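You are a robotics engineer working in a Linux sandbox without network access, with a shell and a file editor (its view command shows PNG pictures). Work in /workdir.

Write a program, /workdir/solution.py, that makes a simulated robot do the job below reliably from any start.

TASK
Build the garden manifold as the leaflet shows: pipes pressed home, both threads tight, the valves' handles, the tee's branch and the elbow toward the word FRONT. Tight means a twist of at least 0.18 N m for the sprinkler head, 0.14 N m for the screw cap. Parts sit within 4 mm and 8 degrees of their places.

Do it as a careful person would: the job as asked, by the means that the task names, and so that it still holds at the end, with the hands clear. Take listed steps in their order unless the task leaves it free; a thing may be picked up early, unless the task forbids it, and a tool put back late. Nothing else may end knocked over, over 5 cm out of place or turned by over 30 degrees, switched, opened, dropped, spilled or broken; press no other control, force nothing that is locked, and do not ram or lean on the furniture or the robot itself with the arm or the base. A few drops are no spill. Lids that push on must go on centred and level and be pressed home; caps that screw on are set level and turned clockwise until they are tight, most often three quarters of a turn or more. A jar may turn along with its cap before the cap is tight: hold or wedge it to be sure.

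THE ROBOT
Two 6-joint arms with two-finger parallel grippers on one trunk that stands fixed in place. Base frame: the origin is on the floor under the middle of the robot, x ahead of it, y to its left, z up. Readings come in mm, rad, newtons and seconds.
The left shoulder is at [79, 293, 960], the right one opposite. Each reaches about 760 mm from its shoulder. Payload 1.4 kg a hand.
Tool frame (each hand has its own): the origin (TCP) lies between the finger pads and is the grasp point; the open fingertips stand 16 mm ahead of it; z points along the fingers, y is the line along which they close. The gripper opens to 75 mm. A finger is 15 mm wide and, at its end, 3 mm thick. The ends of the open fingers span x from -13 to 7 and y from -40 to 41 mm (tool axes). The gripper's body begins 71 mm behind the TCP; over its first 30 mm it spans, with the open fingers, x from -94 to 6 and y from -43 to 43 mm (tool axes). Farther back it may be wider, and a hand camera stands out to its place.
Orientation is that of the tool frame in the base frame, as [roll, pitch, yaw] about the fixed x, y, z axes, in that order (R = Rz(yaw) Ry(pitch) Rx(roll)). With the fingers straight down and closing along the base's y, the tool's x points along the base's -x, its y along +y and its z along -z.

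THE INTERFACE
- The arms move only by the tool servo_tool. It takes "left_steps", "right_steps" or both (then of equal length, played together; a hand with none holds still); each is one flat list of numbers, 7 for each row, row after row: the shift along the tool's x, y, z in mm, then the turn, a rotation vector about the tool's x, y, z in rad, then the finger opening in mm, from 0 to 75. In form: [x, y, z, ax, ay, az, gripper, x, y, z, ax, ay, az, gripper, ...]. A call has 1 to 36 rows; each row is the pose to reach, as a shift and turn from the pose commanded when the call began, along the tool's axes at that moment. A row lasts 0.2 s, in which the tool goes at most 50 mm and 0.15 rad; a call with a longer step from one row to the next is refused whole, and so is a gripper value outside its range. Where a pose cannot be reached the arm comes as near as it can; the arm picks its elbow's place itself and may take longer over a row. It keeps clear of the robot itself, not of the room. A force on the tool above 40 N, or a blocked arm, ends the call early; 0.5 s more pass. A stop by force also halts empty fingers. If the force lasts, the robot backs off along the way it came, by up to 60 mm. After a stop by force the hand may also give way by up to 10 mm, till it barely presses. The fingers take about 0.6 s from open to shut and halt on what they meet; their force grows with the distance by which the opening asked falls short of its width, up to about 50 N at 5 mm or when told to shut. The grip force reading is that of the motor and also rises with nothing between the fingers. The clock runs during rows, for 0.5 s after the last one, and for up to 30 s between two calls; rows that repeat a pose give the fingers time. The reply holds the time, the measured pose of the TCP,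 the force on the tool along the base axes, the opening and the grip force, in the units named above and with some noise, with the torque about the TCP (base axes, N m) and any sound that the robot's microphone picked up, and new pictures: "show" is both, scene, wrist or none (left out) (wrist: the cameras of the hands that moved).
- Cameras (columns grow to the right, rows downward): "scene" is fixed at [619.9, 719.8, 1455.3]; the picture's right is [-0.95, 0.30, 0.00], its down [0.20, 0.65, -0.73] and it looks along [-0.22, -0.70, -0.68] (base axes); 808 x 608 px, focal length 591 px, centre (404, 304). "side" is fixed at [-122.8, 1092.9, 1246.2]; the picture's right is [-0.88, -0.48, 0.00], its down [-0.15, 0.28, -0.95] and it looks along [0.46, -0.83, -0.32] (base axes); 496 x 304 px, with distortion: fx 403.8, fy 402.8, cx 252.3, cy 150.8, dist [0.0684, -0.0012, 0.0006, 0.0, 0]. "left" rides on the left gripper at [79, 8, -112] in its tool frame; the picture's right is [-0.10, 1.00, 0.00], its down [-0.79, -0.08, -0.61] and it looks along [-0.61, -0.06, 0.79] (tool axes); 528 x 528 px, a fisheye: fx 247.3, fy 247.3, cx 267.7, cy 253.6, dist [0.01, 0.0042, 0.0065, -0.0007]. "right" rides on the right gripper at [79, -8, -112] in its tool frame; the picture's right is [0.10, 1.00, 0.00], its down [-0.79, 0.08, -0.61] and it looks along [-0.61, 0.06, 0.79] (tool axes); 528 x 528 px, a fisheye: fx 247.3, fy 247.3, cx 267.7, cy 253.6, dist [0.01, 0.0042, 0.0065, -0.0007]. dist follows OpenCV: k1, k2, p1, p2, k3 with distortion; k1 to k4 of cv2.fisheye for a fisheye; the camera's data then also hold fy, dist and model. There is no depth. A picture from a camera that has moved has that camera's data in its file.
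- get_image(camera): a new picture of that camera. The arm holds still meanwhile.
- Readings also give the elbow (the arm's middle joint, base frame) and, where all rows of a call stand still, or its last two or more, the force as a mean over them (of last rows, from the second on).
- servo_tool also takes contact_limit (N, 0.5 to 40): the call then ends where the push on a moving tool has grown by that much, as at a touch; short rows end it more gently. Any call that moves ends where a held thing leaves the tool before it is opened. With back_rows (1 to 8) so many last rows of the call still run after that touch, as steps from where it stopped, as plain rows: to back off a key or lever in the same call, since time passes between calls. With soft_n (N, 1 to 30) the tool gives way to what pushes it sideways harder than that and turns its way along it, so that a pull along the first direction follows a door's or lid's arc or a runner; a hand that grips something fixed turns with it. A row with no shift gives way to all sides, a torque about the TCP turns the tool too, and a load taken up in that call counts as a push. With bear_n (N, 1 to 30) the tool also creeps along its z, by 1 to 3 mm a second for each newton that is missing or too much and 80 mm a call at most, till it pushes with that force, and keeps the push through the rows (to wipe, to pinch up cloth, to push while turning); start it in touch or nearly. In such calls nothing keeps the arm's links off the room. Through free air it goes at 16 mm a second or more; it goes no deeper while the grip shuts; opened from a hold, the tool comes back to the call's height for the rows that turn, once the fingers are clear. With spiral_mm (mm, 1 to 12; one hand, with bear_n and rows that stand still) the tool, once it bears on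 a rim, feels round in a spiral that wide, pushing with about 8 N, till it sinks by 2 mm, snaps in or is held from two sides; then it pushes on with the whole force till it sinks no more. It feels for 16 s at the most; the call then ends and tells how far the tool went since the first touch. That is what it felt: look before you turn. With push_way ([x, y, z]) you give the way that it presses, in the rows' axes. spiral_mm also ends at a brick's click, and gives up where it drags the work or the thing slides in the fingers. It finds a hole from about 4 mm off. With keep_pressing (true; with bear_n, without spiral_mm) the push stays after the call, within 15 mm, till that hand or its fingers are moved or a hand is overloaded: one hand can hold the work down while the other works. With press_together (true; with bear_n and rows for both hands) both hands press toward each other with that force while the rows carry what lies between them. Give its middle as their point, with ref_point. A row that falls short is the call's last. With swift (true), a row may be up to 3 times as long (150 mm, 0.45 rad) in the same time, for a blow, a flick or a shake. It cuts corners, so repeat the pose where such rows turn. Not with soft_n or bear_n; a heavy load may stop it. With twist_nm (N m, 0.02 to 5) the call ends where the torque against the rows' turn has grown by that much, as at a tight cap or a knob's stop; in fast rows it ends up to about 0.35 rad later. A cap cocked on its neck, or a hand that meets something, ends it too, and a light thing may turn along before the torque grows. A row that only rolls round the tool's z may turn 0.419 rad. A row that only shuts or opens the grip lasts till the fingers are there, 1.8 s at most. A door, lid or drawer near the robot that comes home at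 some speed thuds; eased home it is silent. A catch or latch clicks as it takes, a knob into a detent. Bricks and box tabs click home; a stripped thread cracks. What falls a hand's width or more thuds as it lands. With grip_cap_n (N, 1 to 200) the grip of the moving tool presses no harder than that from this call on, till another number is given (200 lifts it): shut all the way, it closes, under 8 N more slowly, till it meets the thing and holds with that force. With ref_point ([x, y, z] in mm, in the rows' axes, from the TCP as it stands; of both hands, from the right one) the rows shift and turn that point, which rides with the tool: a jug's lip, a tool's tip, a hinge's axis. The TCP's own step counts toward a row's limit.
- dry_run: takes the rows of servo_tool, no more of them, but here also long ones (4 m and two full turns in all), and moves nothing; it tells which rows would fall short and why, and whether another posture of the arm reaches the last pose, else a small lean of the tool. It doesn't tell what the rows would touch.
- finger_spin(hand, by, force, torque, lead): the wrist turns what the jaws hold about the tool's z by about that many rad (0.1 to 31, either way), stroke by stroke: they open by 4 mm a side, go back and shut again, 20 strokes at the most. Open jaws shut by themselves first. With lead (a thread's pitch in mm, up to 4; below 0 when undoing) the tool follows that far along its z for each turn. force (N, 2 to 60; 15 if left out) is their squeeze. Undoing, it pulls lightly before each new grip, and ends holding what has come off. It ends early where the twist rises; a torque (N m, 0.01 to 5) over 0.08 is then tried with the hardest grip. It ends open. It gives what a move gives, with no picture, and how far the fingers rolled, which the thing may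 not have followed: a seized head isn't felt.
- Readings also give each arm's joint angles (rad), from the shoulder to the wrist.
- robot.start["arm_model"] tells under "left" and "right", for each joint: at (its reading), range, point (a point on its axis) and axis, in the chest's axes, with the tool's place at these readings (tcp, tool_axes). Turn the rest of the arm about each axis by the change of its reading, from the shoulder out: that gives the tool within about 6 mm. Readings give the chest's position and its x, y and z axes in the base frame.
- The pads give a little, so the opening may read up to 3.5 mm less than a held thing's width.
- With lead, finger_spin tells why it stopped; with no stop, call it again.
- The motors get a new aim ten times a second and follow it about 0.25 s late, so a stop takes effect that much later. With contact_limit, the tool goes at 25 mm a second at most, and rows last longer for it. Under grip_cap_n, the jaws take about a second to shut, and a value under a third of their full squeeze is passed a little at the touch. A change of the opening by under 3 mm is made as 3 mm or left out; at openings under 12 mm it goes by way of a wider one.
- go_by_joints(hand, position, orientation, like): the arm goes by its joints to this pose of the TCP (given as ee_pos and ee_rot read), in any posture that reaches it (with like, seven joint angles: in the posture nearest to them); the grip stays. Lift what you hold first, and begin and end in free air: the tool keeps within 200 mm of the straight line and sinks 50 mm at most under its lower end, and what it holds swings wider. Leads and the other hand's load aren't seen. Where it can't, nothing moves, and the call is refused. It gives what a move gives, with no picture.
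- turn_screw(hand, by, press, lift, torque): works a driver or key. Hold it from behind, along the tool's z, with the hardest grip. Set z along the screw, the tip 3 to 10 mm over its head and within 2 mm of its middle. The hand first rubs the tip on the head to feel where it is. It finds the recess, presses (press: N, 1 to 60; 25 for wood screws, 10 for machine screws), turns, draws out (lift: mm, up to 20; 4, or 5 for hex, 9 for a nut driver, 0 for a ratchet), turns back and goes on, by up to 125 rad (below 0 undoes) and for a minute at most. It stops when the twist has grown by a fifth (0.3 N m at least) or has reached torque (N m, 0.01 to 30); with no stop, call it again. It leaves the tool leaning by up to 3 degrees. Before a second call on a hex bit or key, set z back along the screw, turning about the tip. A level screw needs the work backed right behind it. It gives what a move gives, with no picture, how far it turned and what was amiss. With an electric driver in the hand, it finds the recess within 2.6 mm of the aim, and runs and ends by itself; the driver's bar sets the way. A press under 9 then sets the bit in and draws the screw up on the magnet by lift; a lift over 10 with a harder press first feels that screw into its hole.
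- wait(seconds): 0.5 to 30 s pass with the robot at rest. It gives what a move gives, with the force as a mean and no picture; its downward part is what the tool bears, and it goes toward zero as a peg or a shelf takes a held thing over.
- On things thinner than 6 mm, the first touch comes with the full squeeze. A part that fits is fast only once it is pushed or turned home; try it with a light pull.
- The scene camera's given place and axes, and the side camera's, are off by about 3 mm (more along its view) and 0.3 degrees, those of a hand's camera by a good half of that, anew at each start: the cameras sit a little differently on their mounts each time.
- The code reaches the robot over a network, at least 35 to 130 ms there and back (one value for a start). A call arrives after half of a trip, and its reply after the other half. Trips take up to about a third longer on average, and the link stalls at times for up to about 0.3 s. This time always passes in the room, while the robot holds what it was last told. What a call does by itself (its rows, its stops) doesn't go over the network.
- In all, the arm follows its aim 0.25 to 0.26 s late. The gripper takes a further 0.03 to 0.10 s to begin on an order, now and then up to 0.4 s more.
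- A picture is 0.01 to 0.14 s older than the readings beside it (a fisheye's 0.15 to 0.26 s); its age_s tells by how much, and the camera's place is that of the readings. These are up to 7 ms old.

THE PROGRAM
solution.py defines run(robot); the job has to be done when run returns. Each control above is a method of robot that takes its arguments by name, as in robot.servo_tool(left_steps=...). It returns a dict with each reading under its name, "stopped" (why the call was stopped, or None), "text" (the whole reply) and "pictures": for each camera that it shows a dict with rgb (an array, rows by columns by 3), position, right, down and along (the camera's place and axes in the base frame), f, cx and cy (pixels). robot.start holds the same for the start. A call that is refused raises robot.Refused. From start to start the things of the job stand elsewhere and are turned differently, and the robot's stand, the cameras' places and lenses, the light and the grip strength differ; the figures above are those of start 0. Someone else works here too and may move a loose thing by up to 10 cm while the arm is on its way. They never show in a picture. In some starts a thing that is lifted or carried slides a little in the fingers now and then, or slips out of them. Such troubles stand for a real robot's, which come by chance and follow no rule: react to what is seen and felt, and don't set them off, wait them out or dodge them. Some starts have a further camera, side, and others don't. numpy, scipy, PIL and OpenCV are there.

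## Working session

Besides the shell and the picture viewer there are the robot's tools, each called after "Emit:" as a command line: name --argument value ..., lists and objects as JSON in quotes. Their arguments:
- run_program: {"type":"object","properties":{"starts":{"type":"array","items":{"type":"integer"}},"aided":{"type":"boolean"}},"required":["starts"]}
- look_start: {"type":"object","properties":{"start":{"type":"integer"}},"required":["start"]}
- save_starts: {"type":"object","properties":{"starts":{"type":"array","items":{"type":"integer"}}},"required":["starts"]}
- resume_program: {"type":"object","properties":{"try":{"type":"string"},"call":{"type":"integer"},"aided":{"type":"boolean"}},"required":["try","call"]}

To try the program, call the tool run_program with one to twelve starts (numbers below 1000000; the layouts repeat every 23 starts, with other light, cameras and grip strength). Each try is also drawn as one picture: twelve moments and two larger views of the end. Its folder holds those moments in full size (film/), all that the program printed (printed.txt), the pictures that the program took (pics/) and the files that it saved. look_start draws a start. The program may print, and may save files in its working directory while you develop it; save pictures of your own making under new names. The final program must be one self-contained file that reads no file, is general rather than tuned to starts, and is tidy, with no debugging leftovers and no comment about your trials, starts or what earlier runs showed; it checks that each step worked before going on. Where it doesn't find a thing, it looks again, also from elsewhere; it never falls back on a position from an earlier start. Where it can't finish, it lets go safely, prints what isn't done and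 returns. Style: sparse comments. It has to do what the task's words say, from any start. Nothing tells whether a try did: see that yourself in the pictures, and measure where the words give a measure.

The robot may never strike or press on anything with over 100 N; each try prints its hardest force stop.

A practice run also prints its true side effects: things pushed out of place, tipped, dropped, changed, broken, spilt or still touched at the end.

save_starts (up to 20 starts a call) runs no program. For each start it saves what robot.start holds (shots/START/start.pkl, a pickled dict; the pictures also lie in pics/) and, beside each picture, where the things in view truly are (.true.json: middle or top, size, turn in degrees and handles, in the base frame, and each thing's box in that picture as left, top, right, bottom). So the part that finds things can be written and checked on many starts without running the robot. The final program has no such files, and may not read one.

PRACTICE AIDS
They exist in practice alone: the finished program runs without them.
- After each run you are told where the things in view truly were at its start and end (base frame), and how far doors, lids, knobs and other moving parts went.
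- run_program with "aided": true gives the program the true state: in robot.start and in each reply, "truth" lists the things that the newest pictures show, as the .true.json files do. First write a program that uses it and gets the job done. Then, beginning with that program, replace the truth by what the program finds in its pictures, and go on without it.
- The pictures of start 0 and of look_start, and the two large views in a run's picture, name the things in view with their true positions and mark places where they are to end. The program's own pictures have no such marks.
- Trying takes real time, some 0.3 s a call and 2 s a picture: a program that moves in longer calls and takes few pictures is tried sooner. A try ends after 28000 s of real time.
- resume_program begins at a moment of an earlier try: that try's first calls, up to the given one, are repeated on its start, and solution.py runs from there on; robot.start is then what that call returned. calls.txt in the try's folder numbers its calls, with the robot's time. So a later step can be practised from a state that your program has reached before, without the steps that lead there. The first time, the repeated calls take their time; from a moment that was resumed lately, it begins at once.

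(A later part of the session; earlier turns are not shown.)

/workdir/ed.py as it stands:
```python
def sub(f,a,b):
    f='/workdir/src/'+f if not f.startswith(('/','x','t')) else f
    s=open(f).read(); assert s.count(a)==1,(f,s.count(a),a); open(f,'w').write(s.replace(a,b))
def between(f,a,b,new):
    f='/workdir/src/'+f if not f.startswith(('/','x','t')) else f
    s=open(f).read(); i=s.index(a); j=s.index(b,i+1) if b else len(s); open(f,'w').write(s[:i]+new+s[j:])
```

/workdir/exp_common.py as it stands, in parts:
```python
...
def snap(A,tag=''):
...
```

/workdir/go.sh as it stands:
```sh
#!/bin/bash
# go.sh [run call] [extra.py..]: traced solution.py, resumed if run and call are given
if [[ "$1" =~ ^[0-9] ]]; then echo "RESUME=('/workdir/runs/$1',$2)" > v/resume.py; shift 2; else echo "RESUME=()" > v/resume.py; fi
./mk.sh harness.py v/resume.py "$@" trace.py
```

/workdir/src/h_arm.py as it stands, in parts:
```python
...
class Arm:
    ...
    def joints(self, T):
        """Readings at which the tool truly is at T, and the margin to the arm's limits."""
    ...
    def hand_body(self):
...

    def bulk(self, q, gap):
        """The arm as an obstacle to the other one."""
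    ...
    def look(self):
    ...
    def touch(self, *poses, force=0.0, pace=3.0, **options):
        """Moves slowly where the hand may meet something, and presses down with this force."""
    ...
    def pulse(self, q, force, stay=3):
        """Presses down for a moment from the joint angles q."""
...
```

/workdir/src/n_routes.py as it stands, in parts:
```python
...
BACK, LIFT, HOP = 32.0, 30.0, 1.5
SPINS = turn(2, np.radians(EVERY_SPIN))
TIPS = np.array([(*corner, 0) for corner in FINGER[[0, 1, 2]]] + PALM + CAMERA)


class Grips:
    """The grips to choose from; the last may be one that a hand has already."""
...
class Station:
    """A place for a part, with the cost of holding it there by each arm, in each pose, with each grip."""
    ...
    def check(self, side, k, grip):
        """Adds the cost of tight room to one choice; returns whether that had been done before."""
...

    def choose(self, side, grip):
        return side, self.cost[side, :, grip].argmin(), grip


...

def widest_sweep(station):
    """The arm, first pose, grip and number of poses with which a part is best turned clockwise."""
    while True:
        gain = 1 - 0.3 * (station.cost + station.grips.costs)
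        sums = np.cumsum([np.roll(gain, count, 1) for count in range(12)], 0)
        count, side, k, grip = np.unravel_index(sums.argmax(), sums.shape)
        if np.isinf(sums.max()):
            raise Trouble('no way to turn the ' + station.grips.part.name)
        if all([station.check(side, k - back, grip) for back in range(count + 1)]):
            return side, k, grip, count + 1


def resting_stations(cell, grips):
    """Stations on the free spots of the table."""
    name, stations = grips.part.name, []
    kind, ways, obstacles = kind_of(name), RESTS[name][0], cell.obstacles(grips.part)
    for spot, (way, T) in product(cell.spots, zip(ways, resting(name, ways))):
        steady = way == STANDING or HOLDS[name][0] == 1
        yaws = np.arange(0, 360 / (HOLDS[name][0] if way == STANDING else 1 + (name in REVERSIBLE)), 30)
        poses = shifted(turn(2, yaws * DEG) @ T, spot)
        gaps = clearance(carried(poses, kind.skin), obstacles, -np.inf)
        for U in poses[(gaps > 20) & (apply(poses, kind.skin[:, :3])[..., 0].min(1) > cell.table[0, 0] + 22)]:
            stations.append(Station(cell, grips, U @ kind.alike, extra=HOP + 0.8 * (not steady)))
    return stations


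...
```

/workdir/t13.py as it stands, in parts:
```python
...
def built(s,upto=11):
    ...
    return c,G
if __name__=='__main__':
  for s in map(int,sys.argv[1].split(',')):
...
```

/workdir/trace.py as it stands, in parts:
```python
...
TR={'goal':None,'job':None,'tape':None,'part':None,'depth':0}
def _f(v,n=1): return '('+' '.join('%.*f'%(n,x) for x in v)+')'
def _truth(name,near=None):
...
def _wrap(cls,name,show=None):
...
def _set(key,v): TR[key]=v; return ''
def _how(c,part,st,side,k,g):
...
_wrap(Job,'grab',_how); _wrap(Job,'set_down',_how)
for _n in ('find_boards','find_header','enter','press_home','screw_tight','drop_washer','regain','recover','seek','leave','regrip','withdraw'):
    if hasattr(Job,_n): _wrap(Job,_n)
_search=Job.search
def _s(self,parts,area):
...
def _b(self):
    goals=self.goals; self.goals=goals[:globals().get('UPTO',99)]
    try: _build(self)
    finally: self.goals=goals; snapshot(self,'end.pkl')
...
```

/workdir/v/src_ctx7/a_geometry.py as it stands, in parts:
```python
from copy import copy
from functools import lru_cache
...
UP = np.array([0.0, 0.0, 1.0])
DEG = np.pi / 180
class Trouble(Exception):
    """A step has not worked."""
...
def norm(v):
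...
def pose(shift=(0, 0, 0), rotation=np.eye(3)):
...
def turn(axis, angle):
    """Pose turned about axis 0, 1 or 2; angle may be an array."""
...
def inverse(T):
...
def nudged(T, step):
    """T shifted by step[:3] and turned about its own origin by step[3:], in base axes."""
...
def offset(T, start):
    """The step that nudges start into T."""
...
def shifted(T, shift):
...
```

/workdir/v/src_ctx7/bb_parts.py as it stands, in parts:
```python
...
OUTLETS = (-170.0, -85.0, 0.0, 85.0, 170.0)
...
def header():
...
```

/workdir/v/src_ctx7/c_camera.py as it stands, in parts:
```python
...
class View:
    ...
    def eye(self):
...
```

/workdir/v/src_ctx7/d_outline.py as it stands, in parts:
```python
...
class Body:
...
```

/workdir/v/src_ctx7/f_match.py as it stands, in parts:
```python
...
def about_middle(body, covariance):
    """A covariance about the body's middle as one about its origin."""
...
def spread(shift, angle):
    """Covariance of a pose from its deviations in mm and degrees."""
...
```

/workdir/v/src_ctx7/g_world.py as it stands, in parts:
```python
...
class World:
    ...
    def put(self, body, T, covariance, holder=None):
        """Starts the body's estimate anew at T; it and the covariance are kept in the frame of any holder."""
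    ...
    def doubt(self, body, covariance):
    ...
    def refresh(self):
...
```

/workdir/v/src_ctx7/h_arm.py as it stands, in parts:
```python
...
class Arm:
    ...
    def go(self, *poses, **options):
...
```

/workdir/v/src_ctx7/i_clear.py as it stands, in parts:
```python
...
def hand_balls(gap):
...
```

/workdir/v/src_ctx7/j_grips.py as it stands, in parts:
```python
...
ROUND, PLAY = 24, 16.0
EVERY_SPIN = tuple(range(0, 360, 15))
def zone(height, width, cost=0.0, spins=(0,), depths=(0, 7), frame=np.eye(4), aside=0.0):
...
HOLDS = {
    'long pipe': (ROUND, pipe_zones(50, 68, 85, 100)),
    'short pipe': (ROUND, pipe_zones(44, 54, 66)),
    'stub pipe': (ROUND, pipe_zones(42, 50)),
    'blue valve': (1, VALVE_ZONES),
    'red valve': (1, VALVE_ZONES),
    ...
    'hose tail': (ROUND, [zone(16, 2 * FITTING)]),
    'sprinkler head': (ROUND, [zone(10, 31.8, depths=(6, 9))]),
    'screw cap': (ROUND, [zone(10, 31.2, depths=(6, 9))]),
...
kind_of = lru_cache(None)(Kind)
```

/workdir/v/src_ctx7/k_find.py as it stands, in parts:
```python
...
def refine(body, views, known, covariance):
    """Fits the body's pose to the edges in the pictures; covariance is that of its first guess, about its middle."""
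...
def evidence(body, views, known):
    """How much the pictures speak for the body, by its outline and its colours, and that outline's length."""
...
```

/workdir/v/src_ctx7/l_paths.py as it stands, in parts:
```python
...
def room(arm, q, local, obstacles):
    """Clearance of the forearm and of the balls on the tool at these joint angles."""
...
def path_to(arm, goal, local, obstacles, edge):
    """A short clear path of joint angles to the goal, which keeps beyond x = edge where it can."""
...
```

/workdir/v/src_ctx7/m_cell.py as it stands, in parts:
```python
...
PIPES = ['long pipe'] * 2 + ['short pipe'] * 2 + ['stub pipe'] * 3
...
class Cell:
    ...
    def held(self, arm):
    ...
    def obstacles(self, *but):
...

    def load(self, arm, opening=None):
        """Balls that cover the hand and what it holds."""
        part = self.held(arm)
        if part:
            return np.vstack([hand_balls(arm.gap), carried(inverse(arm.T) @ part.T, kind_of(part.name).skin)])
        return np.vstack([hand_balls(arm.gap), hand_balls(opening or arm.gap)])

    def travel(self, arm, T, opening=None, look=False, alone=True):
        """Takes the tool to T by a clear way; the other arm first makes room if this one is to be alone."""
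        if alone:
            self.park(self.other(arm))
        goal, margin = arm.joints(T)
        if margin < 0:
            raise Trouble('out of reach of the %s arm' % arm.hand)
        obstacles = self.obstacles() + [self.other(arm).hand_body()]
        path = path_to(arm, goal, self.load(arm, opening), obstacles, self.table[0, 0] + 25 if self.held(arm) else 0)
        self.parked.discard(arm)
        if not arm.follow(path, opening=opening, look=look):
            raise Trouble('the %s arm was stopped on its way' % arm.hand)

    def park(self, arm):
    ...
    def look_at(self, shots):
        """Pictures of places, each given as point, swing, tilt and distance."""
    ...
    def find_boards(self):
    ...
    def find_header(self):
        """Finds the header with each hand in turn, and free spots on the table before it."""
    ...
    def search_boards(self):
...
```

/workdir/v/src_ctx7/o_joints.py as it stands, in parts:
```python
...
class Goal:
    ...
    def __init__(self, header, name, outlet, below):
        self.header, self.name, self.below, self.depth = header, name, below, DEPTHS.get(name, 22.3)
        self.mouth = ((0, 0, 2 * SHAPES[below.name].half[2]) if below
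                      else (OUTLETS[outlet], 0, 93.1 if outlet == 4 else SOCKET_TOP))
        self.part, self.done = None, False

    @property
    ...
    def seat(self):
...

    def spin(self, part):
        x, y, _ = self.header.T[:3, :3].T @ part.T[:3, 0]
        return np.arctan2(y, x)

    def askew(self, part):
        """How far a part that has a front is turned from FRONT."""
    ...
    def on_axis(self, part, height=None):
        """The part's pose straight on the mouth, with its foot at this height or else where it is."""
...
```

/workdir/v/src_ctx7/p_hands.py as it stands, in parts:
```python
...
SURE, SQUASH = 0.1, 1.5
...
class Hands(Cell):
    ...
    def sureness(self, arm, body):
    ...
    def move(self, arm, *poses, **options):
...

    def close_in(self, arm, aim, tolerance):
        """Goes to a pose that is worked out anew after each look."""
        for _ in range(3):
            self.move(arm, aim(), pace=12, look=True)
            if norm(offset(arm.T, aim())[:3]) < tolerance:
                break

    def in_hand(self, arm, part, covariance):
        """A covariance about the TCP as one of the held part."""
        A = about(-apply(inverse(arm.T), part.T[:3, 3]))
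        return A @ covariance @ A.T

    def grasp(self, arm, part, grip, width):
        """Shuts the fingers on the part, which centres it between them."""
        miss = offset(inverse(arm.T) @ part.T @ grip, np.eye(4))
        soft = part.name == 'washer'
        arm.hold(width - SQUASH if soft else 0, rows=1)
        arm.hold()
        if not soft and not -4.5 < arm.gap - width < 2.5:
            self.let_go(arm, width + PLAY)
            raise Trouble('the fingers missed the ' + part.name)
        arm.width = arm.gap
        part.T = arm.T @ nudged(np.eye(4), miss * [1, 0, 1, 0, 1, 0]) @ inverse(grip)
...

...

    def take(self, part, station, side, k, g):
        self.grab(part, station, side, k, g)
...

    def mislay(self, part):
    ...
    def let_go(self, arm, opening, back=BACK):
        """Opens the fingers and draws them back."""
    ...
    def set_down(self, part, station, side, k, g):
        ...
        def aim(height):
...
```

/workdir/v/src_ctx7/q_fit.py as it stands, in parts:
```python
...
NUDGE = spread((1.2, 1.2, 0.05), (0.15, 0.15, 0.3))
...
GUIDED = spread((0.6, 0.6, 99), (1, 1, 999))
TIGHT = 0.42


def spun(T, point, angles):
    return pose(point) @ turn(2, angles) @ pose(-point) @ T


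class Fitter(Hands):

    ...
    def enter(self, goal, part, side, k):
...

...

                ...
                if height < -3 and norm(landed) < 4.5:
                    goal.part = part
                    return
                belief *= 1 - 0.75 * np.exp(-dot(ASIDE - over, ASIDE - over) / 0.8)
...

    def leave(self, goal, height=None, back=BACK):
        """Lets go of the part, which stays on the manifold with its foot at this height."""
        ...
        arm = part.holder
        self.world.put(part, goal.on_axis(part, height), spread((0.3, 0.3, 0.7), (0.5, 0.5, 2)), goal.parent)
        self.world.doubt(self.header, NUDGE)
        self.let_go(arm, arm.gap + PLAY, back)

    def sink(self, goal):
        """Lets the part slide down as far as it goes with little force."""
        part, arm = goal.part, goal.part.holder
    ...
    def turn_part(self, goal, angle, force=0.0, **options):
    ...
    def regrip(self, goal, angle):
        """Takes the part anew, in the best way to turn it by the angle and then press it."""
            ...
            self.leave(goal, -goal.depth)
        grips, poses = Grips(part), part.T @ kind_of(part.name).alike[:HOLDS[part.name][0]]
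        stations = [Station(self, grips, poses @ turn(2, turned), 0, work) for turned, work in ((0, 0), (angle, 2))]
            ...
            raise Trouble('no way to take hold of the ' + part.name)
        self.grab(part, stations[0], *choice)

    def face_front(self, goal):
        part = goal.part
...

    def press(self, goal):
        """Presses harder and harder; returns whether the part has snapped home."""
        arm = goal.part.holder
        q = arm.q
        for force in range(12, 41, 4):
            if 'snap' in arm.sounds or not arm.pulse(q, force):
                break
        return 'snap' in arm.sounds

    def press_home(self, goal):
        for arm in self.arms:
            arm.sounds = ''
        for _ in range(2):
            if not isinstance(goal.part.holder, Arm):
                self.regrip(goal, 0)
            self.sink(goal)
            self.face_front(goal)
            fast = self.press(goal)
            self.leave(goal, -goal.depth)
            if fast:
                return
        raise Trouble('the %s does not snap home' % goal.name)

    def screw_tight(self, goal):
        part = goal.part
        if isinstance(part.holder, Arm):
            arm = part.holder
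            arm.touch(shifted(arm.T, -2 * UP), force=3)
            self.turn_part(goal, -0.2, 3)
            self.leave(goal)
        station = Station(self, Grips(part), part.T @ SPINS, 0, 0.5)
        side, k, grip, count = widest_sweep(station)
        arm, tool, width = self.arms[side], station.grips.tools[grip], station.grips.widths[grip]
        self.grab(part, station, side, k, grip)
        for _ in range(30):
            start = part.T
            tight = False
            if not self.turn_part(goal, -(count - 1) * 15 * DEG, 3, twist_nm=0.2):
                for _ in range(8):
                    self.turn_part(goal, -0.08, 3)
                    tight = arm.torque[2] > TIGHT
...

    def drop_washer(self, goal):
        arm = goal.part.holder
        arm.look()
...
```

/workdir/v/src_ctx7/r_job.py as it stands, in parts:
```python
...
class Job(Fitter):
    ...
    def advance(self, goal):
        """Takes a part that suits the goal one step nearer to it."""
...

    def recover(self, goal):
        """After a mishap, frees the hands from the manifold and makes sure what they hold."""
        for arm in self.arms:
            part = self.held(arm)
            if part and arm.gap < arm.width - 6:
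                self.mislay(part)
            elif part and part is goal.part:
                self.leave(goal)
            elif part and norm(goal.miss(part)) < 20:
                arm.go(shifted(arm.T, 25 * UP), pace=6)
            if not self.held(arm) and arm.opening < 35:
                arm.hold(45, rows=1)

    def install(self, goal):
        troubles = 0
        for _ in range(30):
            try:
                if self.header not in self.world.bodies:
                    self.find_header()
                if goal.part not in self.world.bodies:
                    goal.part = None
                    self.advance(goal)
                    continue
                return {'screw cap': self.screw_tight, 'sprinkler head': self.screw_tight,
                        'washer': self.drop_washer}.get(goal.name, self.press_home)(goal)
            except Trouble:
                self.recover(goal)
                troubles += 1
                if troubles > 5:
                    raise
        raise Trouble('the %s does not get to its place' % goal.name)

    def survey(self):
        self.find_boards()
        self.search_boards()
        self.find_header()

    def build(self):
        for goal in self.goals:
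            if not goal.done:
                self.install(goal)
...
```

View /workdir/runs/026_start63/film.png

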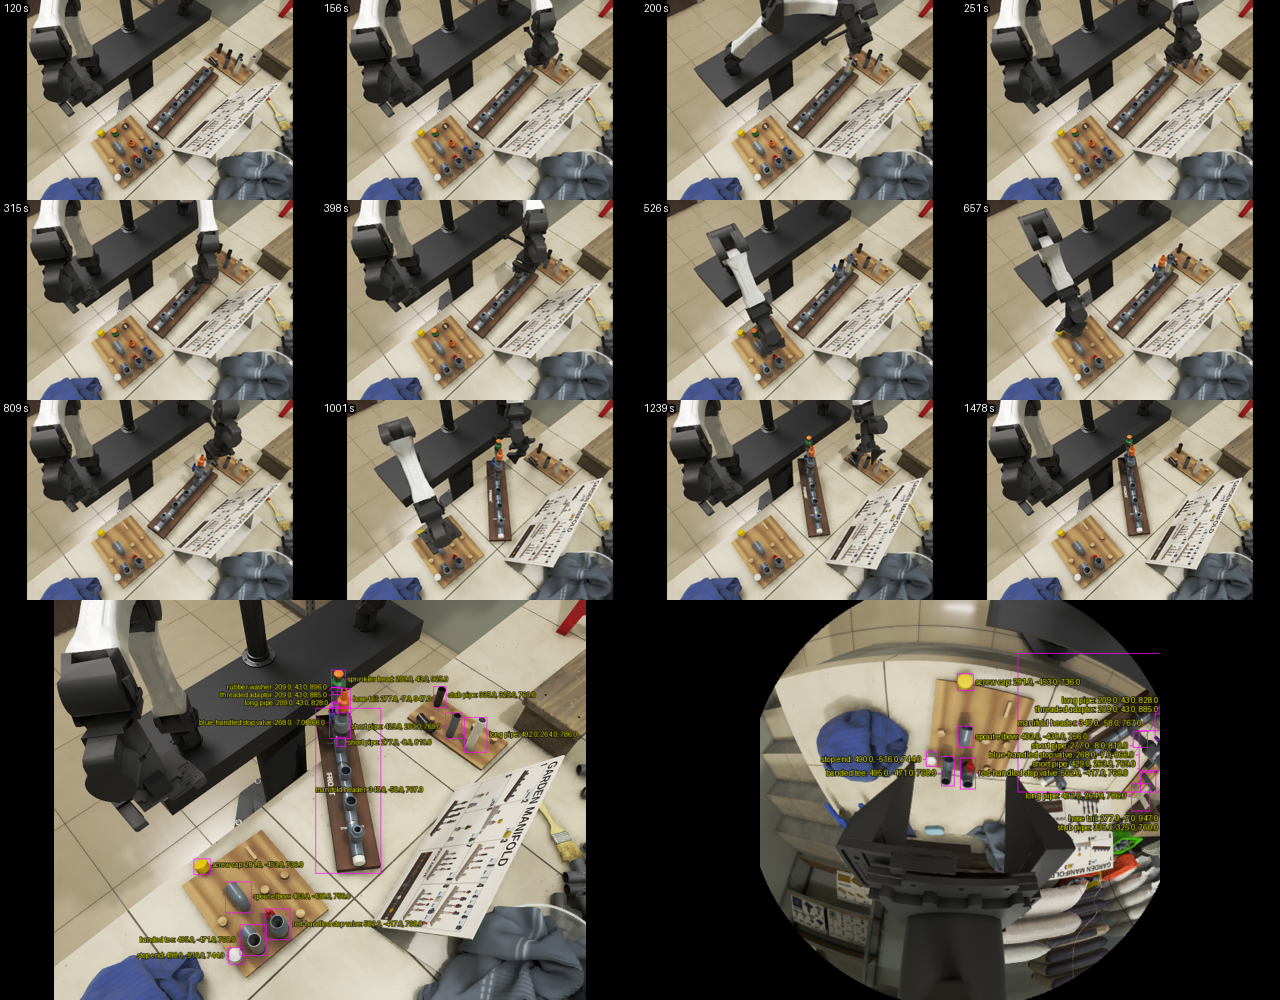

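```bash
cd /workdir && cat > t14.py <<'EOF'
from t13 import *
def best(c,G,tmax=110):
    part=G[10].part; below=G[10].parent
    holds=Station(c,Grips(below),below.T@kind_of('adaptor').alike,0,tilts=(90,115))
    turns=Station(c,Grips(part),part.T@SPINS,0,0.0,tilts=(0,tmax))
    for ch in zip(*np.nonzero(np.isfinite(holds.cost))): holds.check(*ch)
    for ch in zip(*np.nonzero(np.isfinite(turns.cost))): turns.check(*ch)
    res=[[],[]]
    for side,k,g in zip(*np.nonzero(np.isfinite(holds.cost))):
        arm,oth=c.arms[side],c.arms[1-side]; T=holds.tools[k,g]; bulk=arm.bulk(arm.joints(T)[0],27)
        cost=turns.cost[1-side].copy(); ok=np.isfinite(cost)
        if not ok.any(): continue
        gaps=room(oth,oth.joints(turns.tools[ok])[0],hand_balls(32+PLAY)[::2],bulk)
        cost[ok]+=np.where(gaps>4,0.8*np.exp(-gaps/5),np.inf); gp=np.zeros(cost.shape); gp[ok]=gaps
        gain=1-0.2*(cost+turns.grips.costs); sums=np.cumsum([np.roll(gain,n,0) for n in range(12)],0)
        n,kk,gg=np.unravel_index(sums.argmax(),sums.shape)
        if np.isfinite(sums.max()):
            U=turns.tools[kk,gg]
            res[side].append((sums.max()-holds.cost[side,k,g],'%s t%d h%d c%.1f: %d t%d'%('LR'[side],np.degrees(np.arccos(-T[2,2])),np.degrees(np.arctan2(T[1,2],T[0,2])),holds.cost[side,k,g],n*15,np.degrees(np.arccos(-U[2,2])))))
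    return ' / '.join(max(r)[1] if r else '-' for r in res)
if __name__=='__main__':
  for s in map(int,sys.argv[1].split(',')):
    c,G=built(s); T0=c.header.T.copy()
    for dx,dyaw in ((0,0),(-40,0),(-40,12),(-80,12),(-70,22)):
        c.world.put(c.header,nudged(T0,np.r_[dx,0,0,0,0,dyaw*DEG*(1 if T0[1,0]<0 else -1)]),spread(1,1)); c.world.refresh()
        print(s%23,dx,dyaw,best(c,G),flush=True)
EOF
export OMP_NUM_THREADS=1 OPENBLAS_NUM_THREADS=1; (python t14.py 46,54,51 > o1.txt 2>&1 &  python t14.py 53,59,55 > o2.txt 2>&1; wait); cat o1.txt o2.txt
```

```text
0 0 0 L t67 h-75 c0.7: 45 t75 / -
0 -40 0 L t74 h-75 c0.7: 60 t82 / R t97 h0 c1.1: 30 t22
0 -40 12 L t75 h-78 c0.7: 75 t82 / R t105 h12 c1.3: 60 t22
0 -80 12 L t75 h-78 c0.7: 75 t75 / R t90 h12 c0.9: 30 t15
0 -70 22 L t74 h-83 c0.6: 90 t75 / R t90 h22 c0.8: 30 t14
8 0 0 L t67 h-65 c0.7: 30 t82 / -
8 -40 0 L t67 h-65 c0.6: 30 t75 / -
8 -40 12 L t67 h-68 c0.6: 45 t75 / R t90 h6 c1.3: 30 t15
8 -80 12 L t75 h-68 c0.6: 45 t67 / R t60 h66 c0.9: 0 t15
8 -70 22 L t74 h-73 c0.5: 60 t67 / R t59 h77 c0.9: 0 t14
5 0 0 - / R t74 h79 c0.7: 45 t59
5 -40 0 L t59 h-100 c1.0: 0 t14 / R t74 h79 c0.6: 45 t45
5 -40 12 L t60 h-52 c0.8: 0 t15 / R t75 h82 c0.6: 60 t45
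5 -80 12 L t60 h-52 c0.8: 0 t15 / R t75 h82 c0.5: 75 t45
5 -70 22 L t59 h-62 c0.8: 0 t14 / R t74 h88 c0.6: 90 t45
7 0 0 L t67 h-75 c0.6: 45 t82 / -
7 -40 0 L t67 h-75 c0.5: 45 t75 / R t59 h59 c0.9: 0 t14
7 -40 12 L t67 h-78 c0.5: 45 t60 / R t60 h72 c0.9: 0 t15
7 -80 12 L t75 h-63 c0.5: 45 t60 / R t60 h72 c0.9: 0 t15
7 -70 22 L t74 h-68 c0.5: 60 t45 / R t59 h81 c0.8: 0 t14
13 0 0 L t67 h-75 c0.6: 30 t75 / -
13 -40 0 L t74 h-75 c0.6: 45 t82 / -
13 -40 12 L t67 h-78 c0.6: 60 t75 / R t105 h12 c1.1: 60 t22
13 -80 12 L t67 h-78 c0.5: 60 t67 / R t60 h72 c0.9: 0 t15
13 -70 22 L t67 h-83 c0.6: 75 t75 / R t75 h22 c0.9: 0 t0
9 0 0 L t67 h-93 c0.6: 75 t75 / R t90 h-3 c0.9: 30 t14
9 -40 0 L t67 h-93 c0.6: 75 t45 / R t90 h-3 c0.9: 30 t14
9 -40 12 L t75 h-96 c0.6: 105 t45 / R t82 h8 c0.8: 30 t7
9 -80 12 L t75 h-96 c0.6: 120 t45 / R t60 h69 c0.7: 0 t15
9 -70 22 L t74 h-101 c0.6: 120 t37 / R t59 h79 c0.7: 0 t14
```

```bash
cd /workdir && cat > /tmp/e2.py <<'EOF'
from ed import *
sub('j_grips.py',"'sprinkler head': (ROUND, [zone(10, 31.8, depths=(6, 9))]),","'sprinkler head': (ROUND, [zone(10, 31.8, depths=(6, 9)), zone(14, 31.8, 0.3, depths=(6, 9))]),")
sub('m_cell.py','''        obstacles = self.obstacles() + [self.other(arm).hand_body()]
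        path = path_to(arm, goal, self.load(arm, opening), obstacles, self.table[0, 0] + 25 if self.held(arm) else 0)
''','''        path = path_to(arm, goal, self.load(arm, opening), self.in_way_of(arm), self.table[0, 0] + 25 if self.held(arm) else 0)
''')
sub('m_cell.py','''        obstacles = self.obstacles() + [self.other(arm).hand_body()]
        for k in''','''        obstacles = self.in_way_of(arm)
        for k in''')
sub('m_cell.py','''    def load(self, arm''','''    def in_way_of(self, arm):
        other = self.other(arm)
        return self.obstacles() + other.bulk(other.q, other.gap)

    def load(self, arm''')
sub('n_routes.py','''    def choose(self, side, grip):''','''    def checked(self):
        for choice in zip(*np.nonzero(np.isfinite(self.cost))):
            self.check(*choice)
        return self.cost + self.grips.costs

    def choose(self, side, grip):''')
between('n_routes.py','def widest_sweep(','def resting_stations(','''def widest_sweep(costs):
    """The worth of the best clockwise run through neighbouring poses, and its arm, first pose, grip and steps."""
    gain = np.where(np.isinf(costs), -np.inf, np.exp(-0.4 * costs))
    sums = np.cumsum([np.roll(gain, steps, 1) for steps in range(21)], 0)[2:]
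    steps, side, k, grip = np.unravel_index(sums.argmax(), sums.shape)
    return sums.max(), (side, k, grip, steps + 2)


def steadied_sweep(turns, holds):
    """The same where one arm has to hold the part below meanwhile, and that arm's choice."""
    free, holding, options = turns.checked(), holds.checked(), [(-np.inf, None, None)]
    hand = hand_balls(turns.grips.widths.max() + PLAY)
    for side, k, grip in zip(*np.nonzero(np.isfinite(holding))):
        holder, arm, fair = holds.cell.arms[side], holds.cell.arms[1 - side], np.isfinite(free[1 - side])
        if fair.any():
            bulk = holder.bulk(holder.joints(holds.tools[k, grip])[0], holds.grips.widths[grip])
            gaps, costs = room(arm, arm.joints(turns.tools[fair])[0], hand, bulk), np.full(free.shape, np.inf)
            costs[1 - side][fair] = free[1 - side][fair] + np.where(gaps > 3, np.exp(-np.abs(gaps) / 6), np.inf)
            worth, sweep = widest_sweep(costs)
            options.append((worth * np.exp(-0.3 * holding[side, k, grip]), sweep, (side, k, grip)))
    return max(options, key=lambda option: option[0])


''')
sub('n_routes.py','''SPINS = turn(2, np.radians(EVERY_SPIN))
''','''SPINS = turn(2, np.radians(EVERY_SPIN))
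NOTCH = 7.5 * DEG
NOTCHES = turn(2, np.arange(48) * NOTCH)
''')

between('p_hands.py','    def close_in(','    def in_hand(','''    def close_in(self, arm, aim, tolerance):
        """Goes to a pose that is worked out anew after each look."""
        for _ in range(3):
            if norm(offset(arm.T, aim())[:3]) > tolerance:
                self.move(arm, aim(), pace=12, look=True)

''')
between('p_hands.py','    def grasp(','    def take(','''    def reach_for(self, arm, part, grip, opening):
        """Brings the open fingers round the part."""
        self.travel(arm, part.T @ grip @ pose([0, 0, -BACK]), opening, look=True)
        if self.sureness(arm, part) < SURE:
            if not part.holder:
                self.mislay(part)
            raise Trouble('the %s is not where it was' % part.name)
        self.move(arm, part.T @ grip @ pose([0, 0, -12]), pace=12, look=True)
        self.close_in(arm, lambda: part.T @ grip, 1.2)

    def pinch(self, arm, part, width):
        soft = part.name == 'washer'
        arm.hold(width - SQUASH if soft else 0, rows=1)
        arm.hold()
        if not soft and not -4.5 < arm.gap - width < 2.5:
            self.let_go(arm, width + PLAY)
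            raise Trouble('the fingers missed the ' + part.name)
        arm.width = arm.gap

    def grasp(self, arm, part, grip, width):
        """Shuts the fingers on the part, which centres it between them."""
        miss = offset(inverse(arm.T) @ part.T @ grip, np.eye(4))
        self.pinch(arm, part, width)
        part.T = arm.T @ nudged(np.eye(4), miss * [1, 0, 1, 0, 1, 0]) @ inverse(grip)
        self.world.put(part, part.T, self.in_hand(arm, part, spread((1, 0.7, 1), (1.5, 2, 1.5))), arm)

    def grab(self, part, station, side, k, g):
        arm, grip, width = self.arms[side], station.grips.tools[g], station.grips.widths[g]
        self.world.put(part, station.poses[k], about_middle(part, spread((2, 2, 0.8), (2, 2, 3))), part.holder)
        self.reach_for(arm, part, grip, width + station.play[side, k, g])
        self.grasp(arm, part, grip, width)

''')
between('q_fit.py','    def press(self, goal):','    def drop_washer(','''    def press(self, goal):
        """Presses harder and harder; returns whether the part is home, which a pipe tells by a snap."""
        arm = goal.part.holder
        q = arm.q
        for force in range(12, 41, 4):
            if not goal.home(arm) and not arm.pulse(q, force):
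                break
        return goal.home(arm)

    def press_home(self, goal):
        part = goal.part
        for arm in self.arms:
            arm.sounds = ''
        for _ in range(4):
            if not isinstance(part.holder, Arm):
                self.regrip(goal, -goal.askew(part))
            self.sink(goal)
            self.face_front(goal)
            home = self.press(goal)
            self.leave(goal, -goal.depth)
            if home and abs(goal.askew(part)) < 3.5 * DEG:
                return
        raise Trouble('the %s does not %s' % (goal.name, 'stay turned to the front' if home else 'go home'))

    def screw_tight(self, goal):
        part, below = goal.part, goal.parent
        if isinstance(part.holder, Arm):
            part.holder.touch(shifted(part.holder.T, -2 * UP), force=3)
            self.turn_part(goal, -0.2, 3)
            self.leave(goal)
        turns = Station(self, Grips(part), goal.seat() @ NOTCHES, 0, 0.3, tilts=(0, 100))
        if below is self.header:
            return self.tighten(goal, turns, *widest_sweep(turns.checked()))
        # the adaptor would turn along on its pipe, so the other hand holds it
        holds = Station(self, Grips(below), below.T @ kind_of(below.name).alike, 0, tilts=(90, 115))
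        worth, sweep, hold = steadied_sweep(turns, holds)
        if np.isinf(worth):
            raise Trouble('no way to hold the %s and turn the %s' % (below.name, part.name))
        arm, width = self.arms[hold[0]], holds.grips.widths[hold[2]]
        self.reach_for(arm, below, inverse(below.T) @ holds.tools[hold[1:]], width + holds.play[hold])
        self.pinch(arm, below, width)
        self.parked.add(arm)
        try:
            self.tighten(goal, turns, worth, sweep)
        finally:
            self.parked.discard(arm)
            self.let_go(arm, width + holds.play[hold])

    def tighten(self, goal, station, worth, sweep):
        """Turns the part clockwise, stroke by stroke, till the twist has risen well over that of a free thread."""
        if np.isinf(worth):
            raise Trouble('no way to turn the ' + goal.name)
        part, (side, k, g, steps) = goal.part, sweep
        arm, grip, width = self.arms[side], station.grips.tools[g], station.grips.widths[g]
        free, stalls = [], 0

        def turned():
            return (k * NOTCH - goal.spin(part) + 1) % (2 * np.pi) - 1

        def rewind():
            self.world.put(part, goal.on_axis(part) @ turn(2, turned()), spread(1, (1, 1, 0.1)), goal.parent)

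        rewind()
        self.reach_for(arm, part, grip, width + PLAY)
        for _ in range(int(10 * np.pi / (steps * NOTCH))):
            self.grasp(arm, part, grip, width)
            tight = False
            if self.turn_part(goal, turned() - steps * NOTCH, 3, twist_nm=0.2):
                free, stalls = free + [arm.torque[2]], 0
            else:
                stalls += 1
                for _ in range(6):
                    if not tight and turned() < steps * NOTCH:
                        self.turn_part(goal, -0.09, 3)
                        tight = arm.torque[2] > np.median(free or [0.12]) + TIGHT
            tight = tight or stalls > 3
            arm.touch(arm.T)
            self.leave(goal, back=BACK * tight)
            if tight and goal.miss(part)[2] < 3 - goal.depth:
                return
            if tight:
                raise Trouble('the %s jams before it is down' % part.name)
            way = part.T @ turn(2, np.linspace(0, turned(), steps + 1)) @ grip
            rewind()
            self.move(arm, *way[1:], look=True)
            self.close_in(arm, lambda: part.T @ grip, 1.5)
        raise Trouble('the %s does not get tight' % part.name)

''')
sub('q_fit.py','TIGHT = 0.42','TIGHT = 0.3')
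sub('q_fit.py','''def spun(T, point, angles):
    return pose(point) @ turn(2, angles) @ pose(-point) @ T


''','')
sub('q_fit.py','spread((0.3, 0.3, 0.7), (0.5, 0.5, 2)), goal.parent)','spread((0.3, 0.3, 0.7), (0.5, 0.5, 5)), goal.parent)')
sub('q_fit.py','''        grips, poses = Grips(part), part.T''','''        grips, poses = Grips(part), part.T''')
sub('o_joints.py','''        self.part, self.done = None, False
''','''        self.outlet, self.part, self.done = outlet, None, False
''')
sub('o_joints.py','''    def spin(self, part):''','''    def home(self, arm):
        return 'snap' in arm.sounds if self.name in PIPES else self.miss(self.part)[2] < 2.5 - self.depth

    def spin(self, part):''')
EOF
python /tmp/e2.py && sed -n '/def regrip/,/def press(/p' src/q_fit.py | head -5
```

```text
    def regrip(self, goal, angle):
        """Takes the part anew, in the best way to turn it by the angle and then press it."""
        part = goal.part
        if isinstance(part.holder, Arm):
            self.leave(goal, -goal.depth)
```

```bash
cd /workdir && cat > /tmp/e3.py <<'EOF'
from ed import *
between('r_job.py','    def recover(','','''    def recover(self, goal):
        """After a mishap, frees the hands from the manifold and makes sure where things are."""
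        touched = goal.part is not None
        for arm in self.arms:
            part = self.held(arm)
            touched |= part is not None and norm(goal.miss(part)) < 150
            if part and arm.gap < arm.width - 6:
                self.mislay(part)
            elif part and part is goal.part:
                self.leave(goal)
            elif part and norm(goal.miss(part)) < 20:
                arm.go(shifted(arm.T, 25 * UP), pace=6)
            if not self.held(arm) and arm.opening < 35:
                arm.hold(45, rows=1)
        if touched or self.header not in self.world.bodies:
            self.find_header()
            self.inspect(goal.outlet)

    def inspect(self, outlet):
        """Looks from two sides at what stands on an outlet; the goals that are not met are open again."""
        goals = [goal for goal in self.goals if goal.outlet == outlet and goal.part in self.world.bodies
                 and isinstance(goal.part.holder, Body) and goal.name != 'washer']
        if not goals:
            return
        self.world.doubt(self.header, NUDGE)
        views = self.look_at([(goals[-1].part.T[:3, 3] - 15 * UP, swing, 0.6, 170) for swing in (-0.5, 0.5)])
        seen = False
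        for goal in goals[::-1]:
            if not seen or HOLDS[goal.name][0] == 1:
                seen = self.find_fitted(goal, views) or seen
            if not seen:
                self.mislay(goal.part)
            goal.done = goal.done and seen and abs(goal.askew(goal.part)) < 4 * DEG

    def find_fitted(self, goal, views):
        """Finds how a fitted part is turned; returns whether the pictures show it."""
        part, riders = goal.part, [(body, body.T) for body in self.parts if body.holder is goal.part]
        others = [body for body in self.world.bodies if body is not part]
        spins = np.radians(np.arange(0, 360, 8 if HOLDS[part.name][0] == 1 else 360))
        body = max((Body(part.name, part.shape, part.T @ turn(2, spin)) for spin in spins),
                   key=lambda body: evidence(body, views, others)[0])
        refine(body, views, others, spread((0.7, 0.7, 1.5), (0.7, 0.7, 6)))
        total, length = evidence(body, views, others)
        if total > SURE / 2 * (length + 40):
            self.world.put(part, goal.on_axis(body), spread(0.4, (0.5, 0.5, 2)), goal.parent)
            for rider, T in riders:
                self.world.put(rider, T, spread(0.4, (0.5, 0.5, 2)), part)
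            return True
        return False

    def install(self, goal):
        troubles = 0
        for _ in range(30):
            try:
                if goal.parent not in self.world.bodies:
                    return
                if goal.part not in self.world.bodies:
                    goal.part = None
                    self.advance(goal)
                    continue
                {'screw cap': self.screw_tight, 'sprinkler head': self.screw_tight,
                 'washer': self.drop_washer}.get(goal.name, self.press_home)(goal)
                goal.done = True
                return
            except Trouble:
                self.recover(goal)
                troubles += 1
                if troubles > 6:
                    raise
        raise Trouble('the %s does not get to its place' % goal.name)

    def survey(self):
        self.find_boards()
        self.search_boards()
        self.find_header()

    def open_goals(self):
        return [goal for goal in self.goals if not goal.done]

    def build(self):
        for _ in range(4):
            while self.open_goals():
                self.install(self.open_goals()[0])
            for outlet in range(len(OUTLETS)):
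                self.inspect(outlet)
            if not self.open_goals():
                return
        raise Trouble('the parts do not stay in their places')

    def withdraw(self):
        """Sets down what a hand still has, and takes both hands away."""
        for side, arm in enumerate(self.arms):
            part = self.held(arm)
            if part:
                for station in sorted(resting_stations(self, Grips(part)), key=lambda station: station.best[side, -1]):
                    choice = station.choose(side, -1)
                    station.check(*choice)
                    if np.isfinite(station.cost[choice]):
                        self.set_down(part, station, *choice)
                        break
        for arm in self.arms:
            self.park(arm)


def run(robot):
    job = Job(robot)
    for steps in ((job.survey, job.build), (job.withdraw,)):
        try:
            for step in steps:
                step()
        except (Trouble, robot.Refused) as trouble:
            print('Stopped: %s.' % trouble)
    if job.open_goals():
        print('Not done: %s.' % ', '.join(goal.name for goal in job.open_goals()))
''')
s=open('trace.py').read()
s=s.replace("'regrip','withdraw'):","'regrip','withdraw','inspect'):")
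s=s.replace("_search=Job.search","""def _sw(c,goal,st,worth,sweep):
    TR['part']=goal.part
    return 'worth %.1f steps %d '%(worth,sweep[3])+_how(c,goal.part,st,*sweep[:3]) if sweep else ''
_wrap(Job,'tighten',_sw)
_wrap(Job,'reach_for',lambda s,arm,part,grip,o:(_set('part',part)+'hold %s tilt%d'%(arm.hand,np.degrees(np.arccos(-(part.T@grip)[2,2]))) if part.name=='adaptor' and part.holder else ''))
_ff=Job.find_fitted
def _ff2(self,goal,views):
    r=_ff(self,goal,views); p=goal.part; t,l=evidence(p,views,[b for b in self.world.bodies if b is not p]); print('   fitted',p.name,r,'sure %d'%(100*t/(l+40)),'miss',_f(goal.miss(p)),'askew %.1f'%np.degrees(goal.askew(p)),_truth(p.name,p.centre),'|',_truth('header',self.header.centre)); return r
Job.find_fitted=_ff2
_search=Job.search""")
s=s.replace("""    goals=self.goals; self.goals=goals[:globals().get('UPTO',99)]""","""    goals=self.goals; self.goals=goals[:globals().get('UPTO',99)]""")
open('trace.py','w').write(s)
EOF
python /tmp/e3.py && cat > x10.py <<'EOF'
_press0=Job.press
def _press(self,goal):
    arm=goal.part.holder
    if goal.name in ('adaptor','tee'): arm.pulse(arm.q,30); print('TEST PULSE',arm.sounds.replace('None','').strip())
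    return _press0(self,goal)
Job.press=_press
EOF
./go.sh x10.py
```

```text
(no output)
```

```bash
cd /workdir && cat > /tmp/e4.py <<'EOF'
from ed import *
sub('o_joints.py','''        self.outlet, self.part, self.done = outlet, None, False
''','''        self.outlet, self.part, self.troubles = outlet, None, 0
        self.done = self.snapped = False
''')
sub('o_joints.py','''    def home(self, arm):
        return 'snap' in arm.sounds if self.name in PIPES else self.miss(self.part)[2] < 2.5 - self.depth
''','''    def home(self):
        """Pipes snap home; fittings only slide onto them."""
        return self.snapped if self.name in PIPES else self.miss(self.part)[2] < 2.5 - self.depth
''')
between('q_fit.py','    def press(self, goal):','    def screw_tight(','''    def press(self, goal):
        """Presses harder and harder till the part is home."""
        arm = goal.part.holder
        q, forces = arm.q, list(range(12, 41, 4))
        while True:
            goal.snapped |= 'snap' in arm.sounds
            if goal.home() or not forces or arm.stopped:
                return goal.home()
            arm.pulse(q, forces.pop(0))

    def press_home(self, goal):
        part = goal.part
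        for _ in range(4):
            if not isinstance(part.holder, Arm):
                if goal.home() and abs(goal.askew(part)) < ASKEW:
                    return
                self.regrip(goal, -goal.askew(part))
            self.sink(goal)
            self.face_front(goal)
            self.press(goal)
            self.leave(goal, -goal.depth if goal.home() else None)
        raise Trouble('the %s does not stay in its place' % goal.name)

''')
sub('q_fit.py','TIGHT = 0.3','TIGHT, ASKEW = 0.3, 3.5 * DEG')
sub('q_fit.py','''                    goal.part = part
                    return''','''                    goal.part, goal.snapped, arm.sounds = part, False, ''
                    return''')
sub('q_fit.py','''        self.grab(part, stations[0], *choice)
''','''        self.grab(part, stations[0], *choice)
        part.holder.sounds = ''
''')
sub('q_fit.py','''        self.let_go(arm, arm.gap + PLAY, back)
''','''        self.let_go(arm, arm.gap + PLAY, back)
        if back and self.sureness(arm, part) < SURE / 2:
            raise Trouble('the %s is not seen in its place' % part.name)
''')
sub('q_fit.py','''        arm = goal.part.holder
        arm.look()
        arm.touch(shifted(arm.T, -4 * UP))
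        arm.look()
        self.leave(goal, -goal.depth)''','''        arm = goal.part.holder
        if isinstance(arm, Arm):
            arm.touch(shifted(arm.T, -4 * UP))
            self.leave(goal, -goal.depth)''')
sub('r_job.py','''                 and isinstance(goal.part.holder, Body) and goal.name != 'washer']''','''                 and isinstance(goal.part.holder, Body)]''')
sub('r_job.py','< 4 * DEG','< ASKEW + DEG')
sub('r_job.py','''        troubles = 0
''','')
sub('r_job.py','''                troubles += 1
                if troubles > 6:''','''                goal.troubles += 1
                if goal.troubles > 7:''')
sub('r_job.py','''            elif part and part is goal.part:
                self.leave(goal)
''','''            elif part and part is goal.part:
                with suppress(Trouble):
                    self.leave(goal)
''')
sub('a_geometry.py','from copy import copy','from contextlib import suppress\nfrom copy import copy')
EOF
python /tmp/e4.py && ./go.sh x10.py
```

```text
(no output)
```

Emit:
run_program --starts '[60,54,51,46]' --aided true

```text
start 60: the program ran to its end; ended at 1739 s after 681 calls; force stops 1, the hardest at 51 N; side effects: none; picture: runs/027_start60/film.png
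truly, at the start (base frame, mm): manifold header middle [520.0, -40.0, 767.0], turned -90.0 degrees; threaded adaptor middle [414.0, -252.0, 743.0], turned -154.0 degrees; rubber washer middle [377.0, -356.0, 738.0], turned -90.0 degrees; blue-handled stop valve middle [552.0, -356.0, 768.0], turned -90.0 degrees; red-handled stop valve middle [552.0, -411.0, 768.0], turned -90.0 degrees; banded tee middle [548.0, -466.0, 768.0], turned -90.0 degrees; hose tail middle [491.0, -366.0, 756.0], turned -20.0 degrees; spout elbow middle [454.0, -438.0, 756.0], turned -90.0 degrees; stop end middle [430.0, -484.0, 744.0], turned -94.0 degrees; long pipe middle [541.0, 325.0, 786.0], turned -84.0 degrees; short pipe middle [478.0, 318.0, 769.0], turned -84.0 degrees; short pipe middle [451.0, 251.0, 769.0], turned -84.0 degrees; long pipe middle [514.0, 258.0, 786.0], turned -84.0 degrees; sprinkler head middle [377.0, -411.0, 751.0], turned -90.0 degrees; screw cap middle [365.0, -504.0, 738.0], turned 60.0 degrees; stub pipe middle [352.0, 306.0, 760.0], turned -84.0 degrees
truly, at the end (base frame, mm): manifold header middle [522.0, -41.0, 767.0], turned -91.0 degrees; threaded adaptor middle [526.0, 129.0, 885.0], turned -107.0 degrees; rubber washer middle [523.0, 130.0, 905.0], turned 21.0 degrees; blue-handled stop valve middle [515.0, 44.0, 866.0], turned -91.0 degrees; red-handled stop valve middle [513.0, -38.0, 866.0], turned -105.0 degrees; banded tee middle [506.0, -125.0, 900.0], turned -93.0 degrees; hose tail middle [491.0, -366.0, 756.0], turned -20.0 degrees; spout elbow middle [453.0, -438.0, 756.0], turned -90.0 degrees; stop end middle [430.0, -484.0, 744.0], turned -94.0 degrees; long pipe middle [520.0, -126.0, 828.0], turned -116.0 degrees; short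 pipe middle [522.0, -41.0, 810.0], turned -105.0 degrees; short pipe middle [524.0, 44.0, 810.0], turned -115.0 degrees; long pipe middle [526.0, 129.0, 828.0], turned -85.0 degrees; sprinkler head middle [377.0, -411.0, 751.0], turned -90.0 degrees; screw cap middle [518.0, -211.0, 811.0], turned 89.0 degrees; stub pipe middle [351.0, 306.0, 760.0], turned -84.0 degrees

start 54: the program ran to its end; ended at 1469 s after 677 calls; force stops 0; side effects: none; picture: runs/027_start54/film.png
truly, at the start (base frame, mm): manifold header middle [509.0, 115.0, 767.0], turned -95.0 degrees; threaded adaptor middle [378.0, -100.0, 743.0], turned -50.0 degrees; rubber washer middle [377.0, -206.0, 738.0], turned -90.0 degrees; blue-handled stop valve middle [552.0, -206.0, 768.0], turned -90.0 degrees; red-handled stop valve middle [552.0, -261.0, 768.0], turned -90.0 degrees; banded tee middle [548.0, -316.0, 768.0], turned -90.0 degrees; hose tail middle [469.0, -233.0, 756.0], turned -90.0 degrees; spout elbow middle [454.0, -288.0, 756.0], turned -90.0 degrees; stop end middle [365.0, -319.0, 744.0], turned 167.0 degrees; long pipe middle [544.0, 460.0, 786.0], turned -90.0 degrees; short pipe middle [481.0, 460.0, 769.0], turned -90.0 degrees; short pipe middle [448.0, 396.0, 769.0], turned -90.0 degrees; long pipe middle [511.0, 396.0, 786.0], turned -90.0 degrees; sprinkler head middle [377.0, -261.0, 751.0], turned -90.0 degrees; screw cap middle [404.0, -377.0, 736.0], turned -150.0 degrees; stub pipe middle [355.0, 459.0, 760.0], turned -90.0 degrees
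truly, at the end (base frame, mm): manifold header middle [531.0, 114.0, 767.0], turned -88.0 degrees; threaded adaptor middle [526.0, 284.0, 885.0], turned 12.0 degrees; rubber washer middle [543.0, 263.0, 753.0], turned 76.0 degrees; blue-handled stop valve middle [520.0, 199.0, 866.0], turned -92.0 degrees; red-handled stop valve middle [522.0, 114.0, 866.0], turned -89.0 degrees; banded tee middle [520.0, 28.0, 900.0], turned -90.0 degrees; hose tail middle [480.0, -255.0, 756.0], turned -95.0 degrees; spout elbow middle [457.0, -303.0, 756.0], turned -113.0 degrees; stop end middle [361.0, -320.0, 744.0], turned 155.0 degrees; long pipe middle [534.0, 29.0, 828.0], turned -138.0 degrees; short pipe middle [531.0, 114.0, 810.0], turned -114.0 degrees; short pipe middle [529.0, 199.0, 810.0], turned -93.0 degrees; long pipe middle [526.0, 284.0, 828.0], turned -93.0 degrees; sprinkler head middle [526.0, 284.0, 922.0], turned 130.0 degrees; screw cap middle [536.0, -56.0, 811.0], turned -25.0 degrees; stub pipe middle [381.0, 140.0, 751.0], turned -150.0 degrees

start 51: the program ran to its end; ended at 2516 s after 968 calls; force stops 1, the hardest at 66 N; side effects: none; picture: runs/027_start51/film.png
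truly, at the start (base frame, mm): manifold header middle [410.0, -53.0, 767.0], turned 110.0 degrees; threaded adaptor middle [419.0, -328.0, 752.0], turned -90.0 degrees; rubber washer middle [327.0, -356.0, 738.0], turned -90.0 degrees; blue-handled stop valve middle [521.0, -343.0, 768.0], turned -67.0 degrees; red-handled stop valve middle [502.0, -411.0, 768.0], turned -90.0 degrees; banded tee middle [498.0, -466.0, 768.0], turned -90.0 degrees; hose tail middle [419.0, -383.0, 756.0], turned -90.0 degrees; spout elbow middle [404.0, -438.0, 756.0], turned -90.0 degrees; stop end middle [360.0, -513.0, 744.0], turned -134.0 degrees; long pipe middle [529.0, 327.0, 786.0], turned -81.0 degrees; short pipe middle [466.0, 316.0, 769.0], turned -81.0 degrees; short pipe middle [458.0, 224.0, 740.0], turned 80.0 degrees; long pipe middle [507.0, 258.0, 786.0], turned -81.0 degrees; sprinkler head middle [327.0, -411.0, 751.0], turned -90.0 degrees; screw cap middle [437.0, -526.0, 737.0], turned -29.0 degrees; stub pipe middle [342.0, 296.0, 760.0], turned -81.0 degrees
truly, at the end (base frame, mm): manifold header middle [391.0, -59.0, 767.0], turned 104.0 degrees; threaded adaptor middle [432.0, -224.0, 885.0], turned -91.0 degrees; rubber washer middle [432.0, -224.0, 896.0], turned -128.0 degrees; blue-handled stop valve middle [420.0, -138.0, 866.0], turned 108.0 degrees; red-handled stop valve middle [399.0, -55.0, 866.0], turned 116.0 degrees; banded tee middle [382.0, 28.0, 901.0], turned 111.0 degrees; hose tail middle [411.0, -141.0, 947.0], turned -48.0 degrees; spout elbow middle [404.0, -56.0, 946.0], turned 102.0 degrees; stop end middle [370.0, 23.0, 969.0], turned -62.0 degrees; long pipe middle [432.0, -224.0, 828.0], turned -127.0 degrees; short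 pipe middle [411.0, -141.0, 810.0], turned -120.0 degrees; short pipe middle [391.0, -59.0, 810.0], turned 167.0 degrees; long pipe middle [370.0, 24.0, 828.0], turned 101.0 degrees; sprinkler head middle [432.0, -224.0, 920.0], turned -66.0 degrees; screw cap middle [349.0, 106.0, 811.0], turned 100.0 degrees; stub pipe middle [370.0, 23.0, 947.0], turned -121.0 degrees

start 46: the program ran to its end; ended at 2564 s after 1107 calls; force stops 0; side effects: nozzle washer is still touched; picture: runs/027_start46/film.png
truly, at the start (base frame, mm): manifold header middle [564.0, 48.0, 767.0], turned -90.0 degrees; threaded adaptor middle [486.0, -223.0, 752.0], turned -66.0 degrees; rubber washer middle [427.0, -256.0, 738.0], turned -90.0 degrees; blue-handled stop valve middle [602.0, -256.0, 768.0], turned -90.0 degrees; red-handled stop valve middle [602.0, -311.0, 768.0], turned -90.0 degrees; banded tee middle [611.0, -382.0, 768.0], turned 145.0 degrees; hose tail middle [519.0, -283.0, 756.0], turned -90.0 degrees; spout elbow middle [504.0, -338.0, 756.0], turned -90.0 degrees; stop end middle [465.0, -448.0, 733.0], turned 1.0 degrees; long pipe middle [594.0, 411.0, 786.0], turned -92.0 degrees; short pipe middle [531.0, 412.0, 769.0], turned -92.0 degrees; short pipe middle [480.0, 337.0, 740.0], turned 29.0 degrees; long pipe middle [559.0, 348.0, 786.0], turned -92.0 degrees; sprinkler head middle [427.0, -311.0, 751.0], turned -90.0 degrees; screw cap middle [521.0, -427.0, 736.0], turned 167.0 degrees; stub pipe middle [405.0, 416.0, 760.0], turned -92.0 degrees
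truly, at the end (base frame, mm): manifold header middle [604.0, 270.0, 767.0], turned -95.0 degrees; threaded adaptor middle [690.0, 496.0, 736.0], turned -123.0 degrees; rubber washer middle [272.0, 452.0, 1012.0], turned -54.0 degrees; blue-handled stop valve middle [602.0, 355.0, 866.0], turned -99.0 degrees; red-handled stop valve middle [596.0, 265.0, 866.0], turned -58.0 degrees; banded tee middle [582.0, 187.0, 900.0], turned -98.0 degrees; hose tail middle [512.0, -278.0, 756.0], turned -94.0 degrees; spout elbow middle [494.0, -332.0, 755.0], turned -93.0 degrees; stop end middle [465.0, -448.0, 733.0], turned 1.0 degrees; long pipe middle [596.0, 185.0, 828.0], turned -143.0 degrees; short pipe middle [611.0, 354.0, 810.0], turned -121.0 degrees; short pipe middle [604.0, 270.0, 810.0], turned 89.0 degrees; long pipe middle [618.0, 439.0, 828.0], turned -118.0 degrees; sprinkler head middle [416.0, -300.0, 751.0], turned -93.0 degrees; screw cap middle [589.0, 100.0, 814.0], turned 83.0 degrees; stub pipe middle [325.0, 555.0, 760.0], turned -72.0 degrees
```

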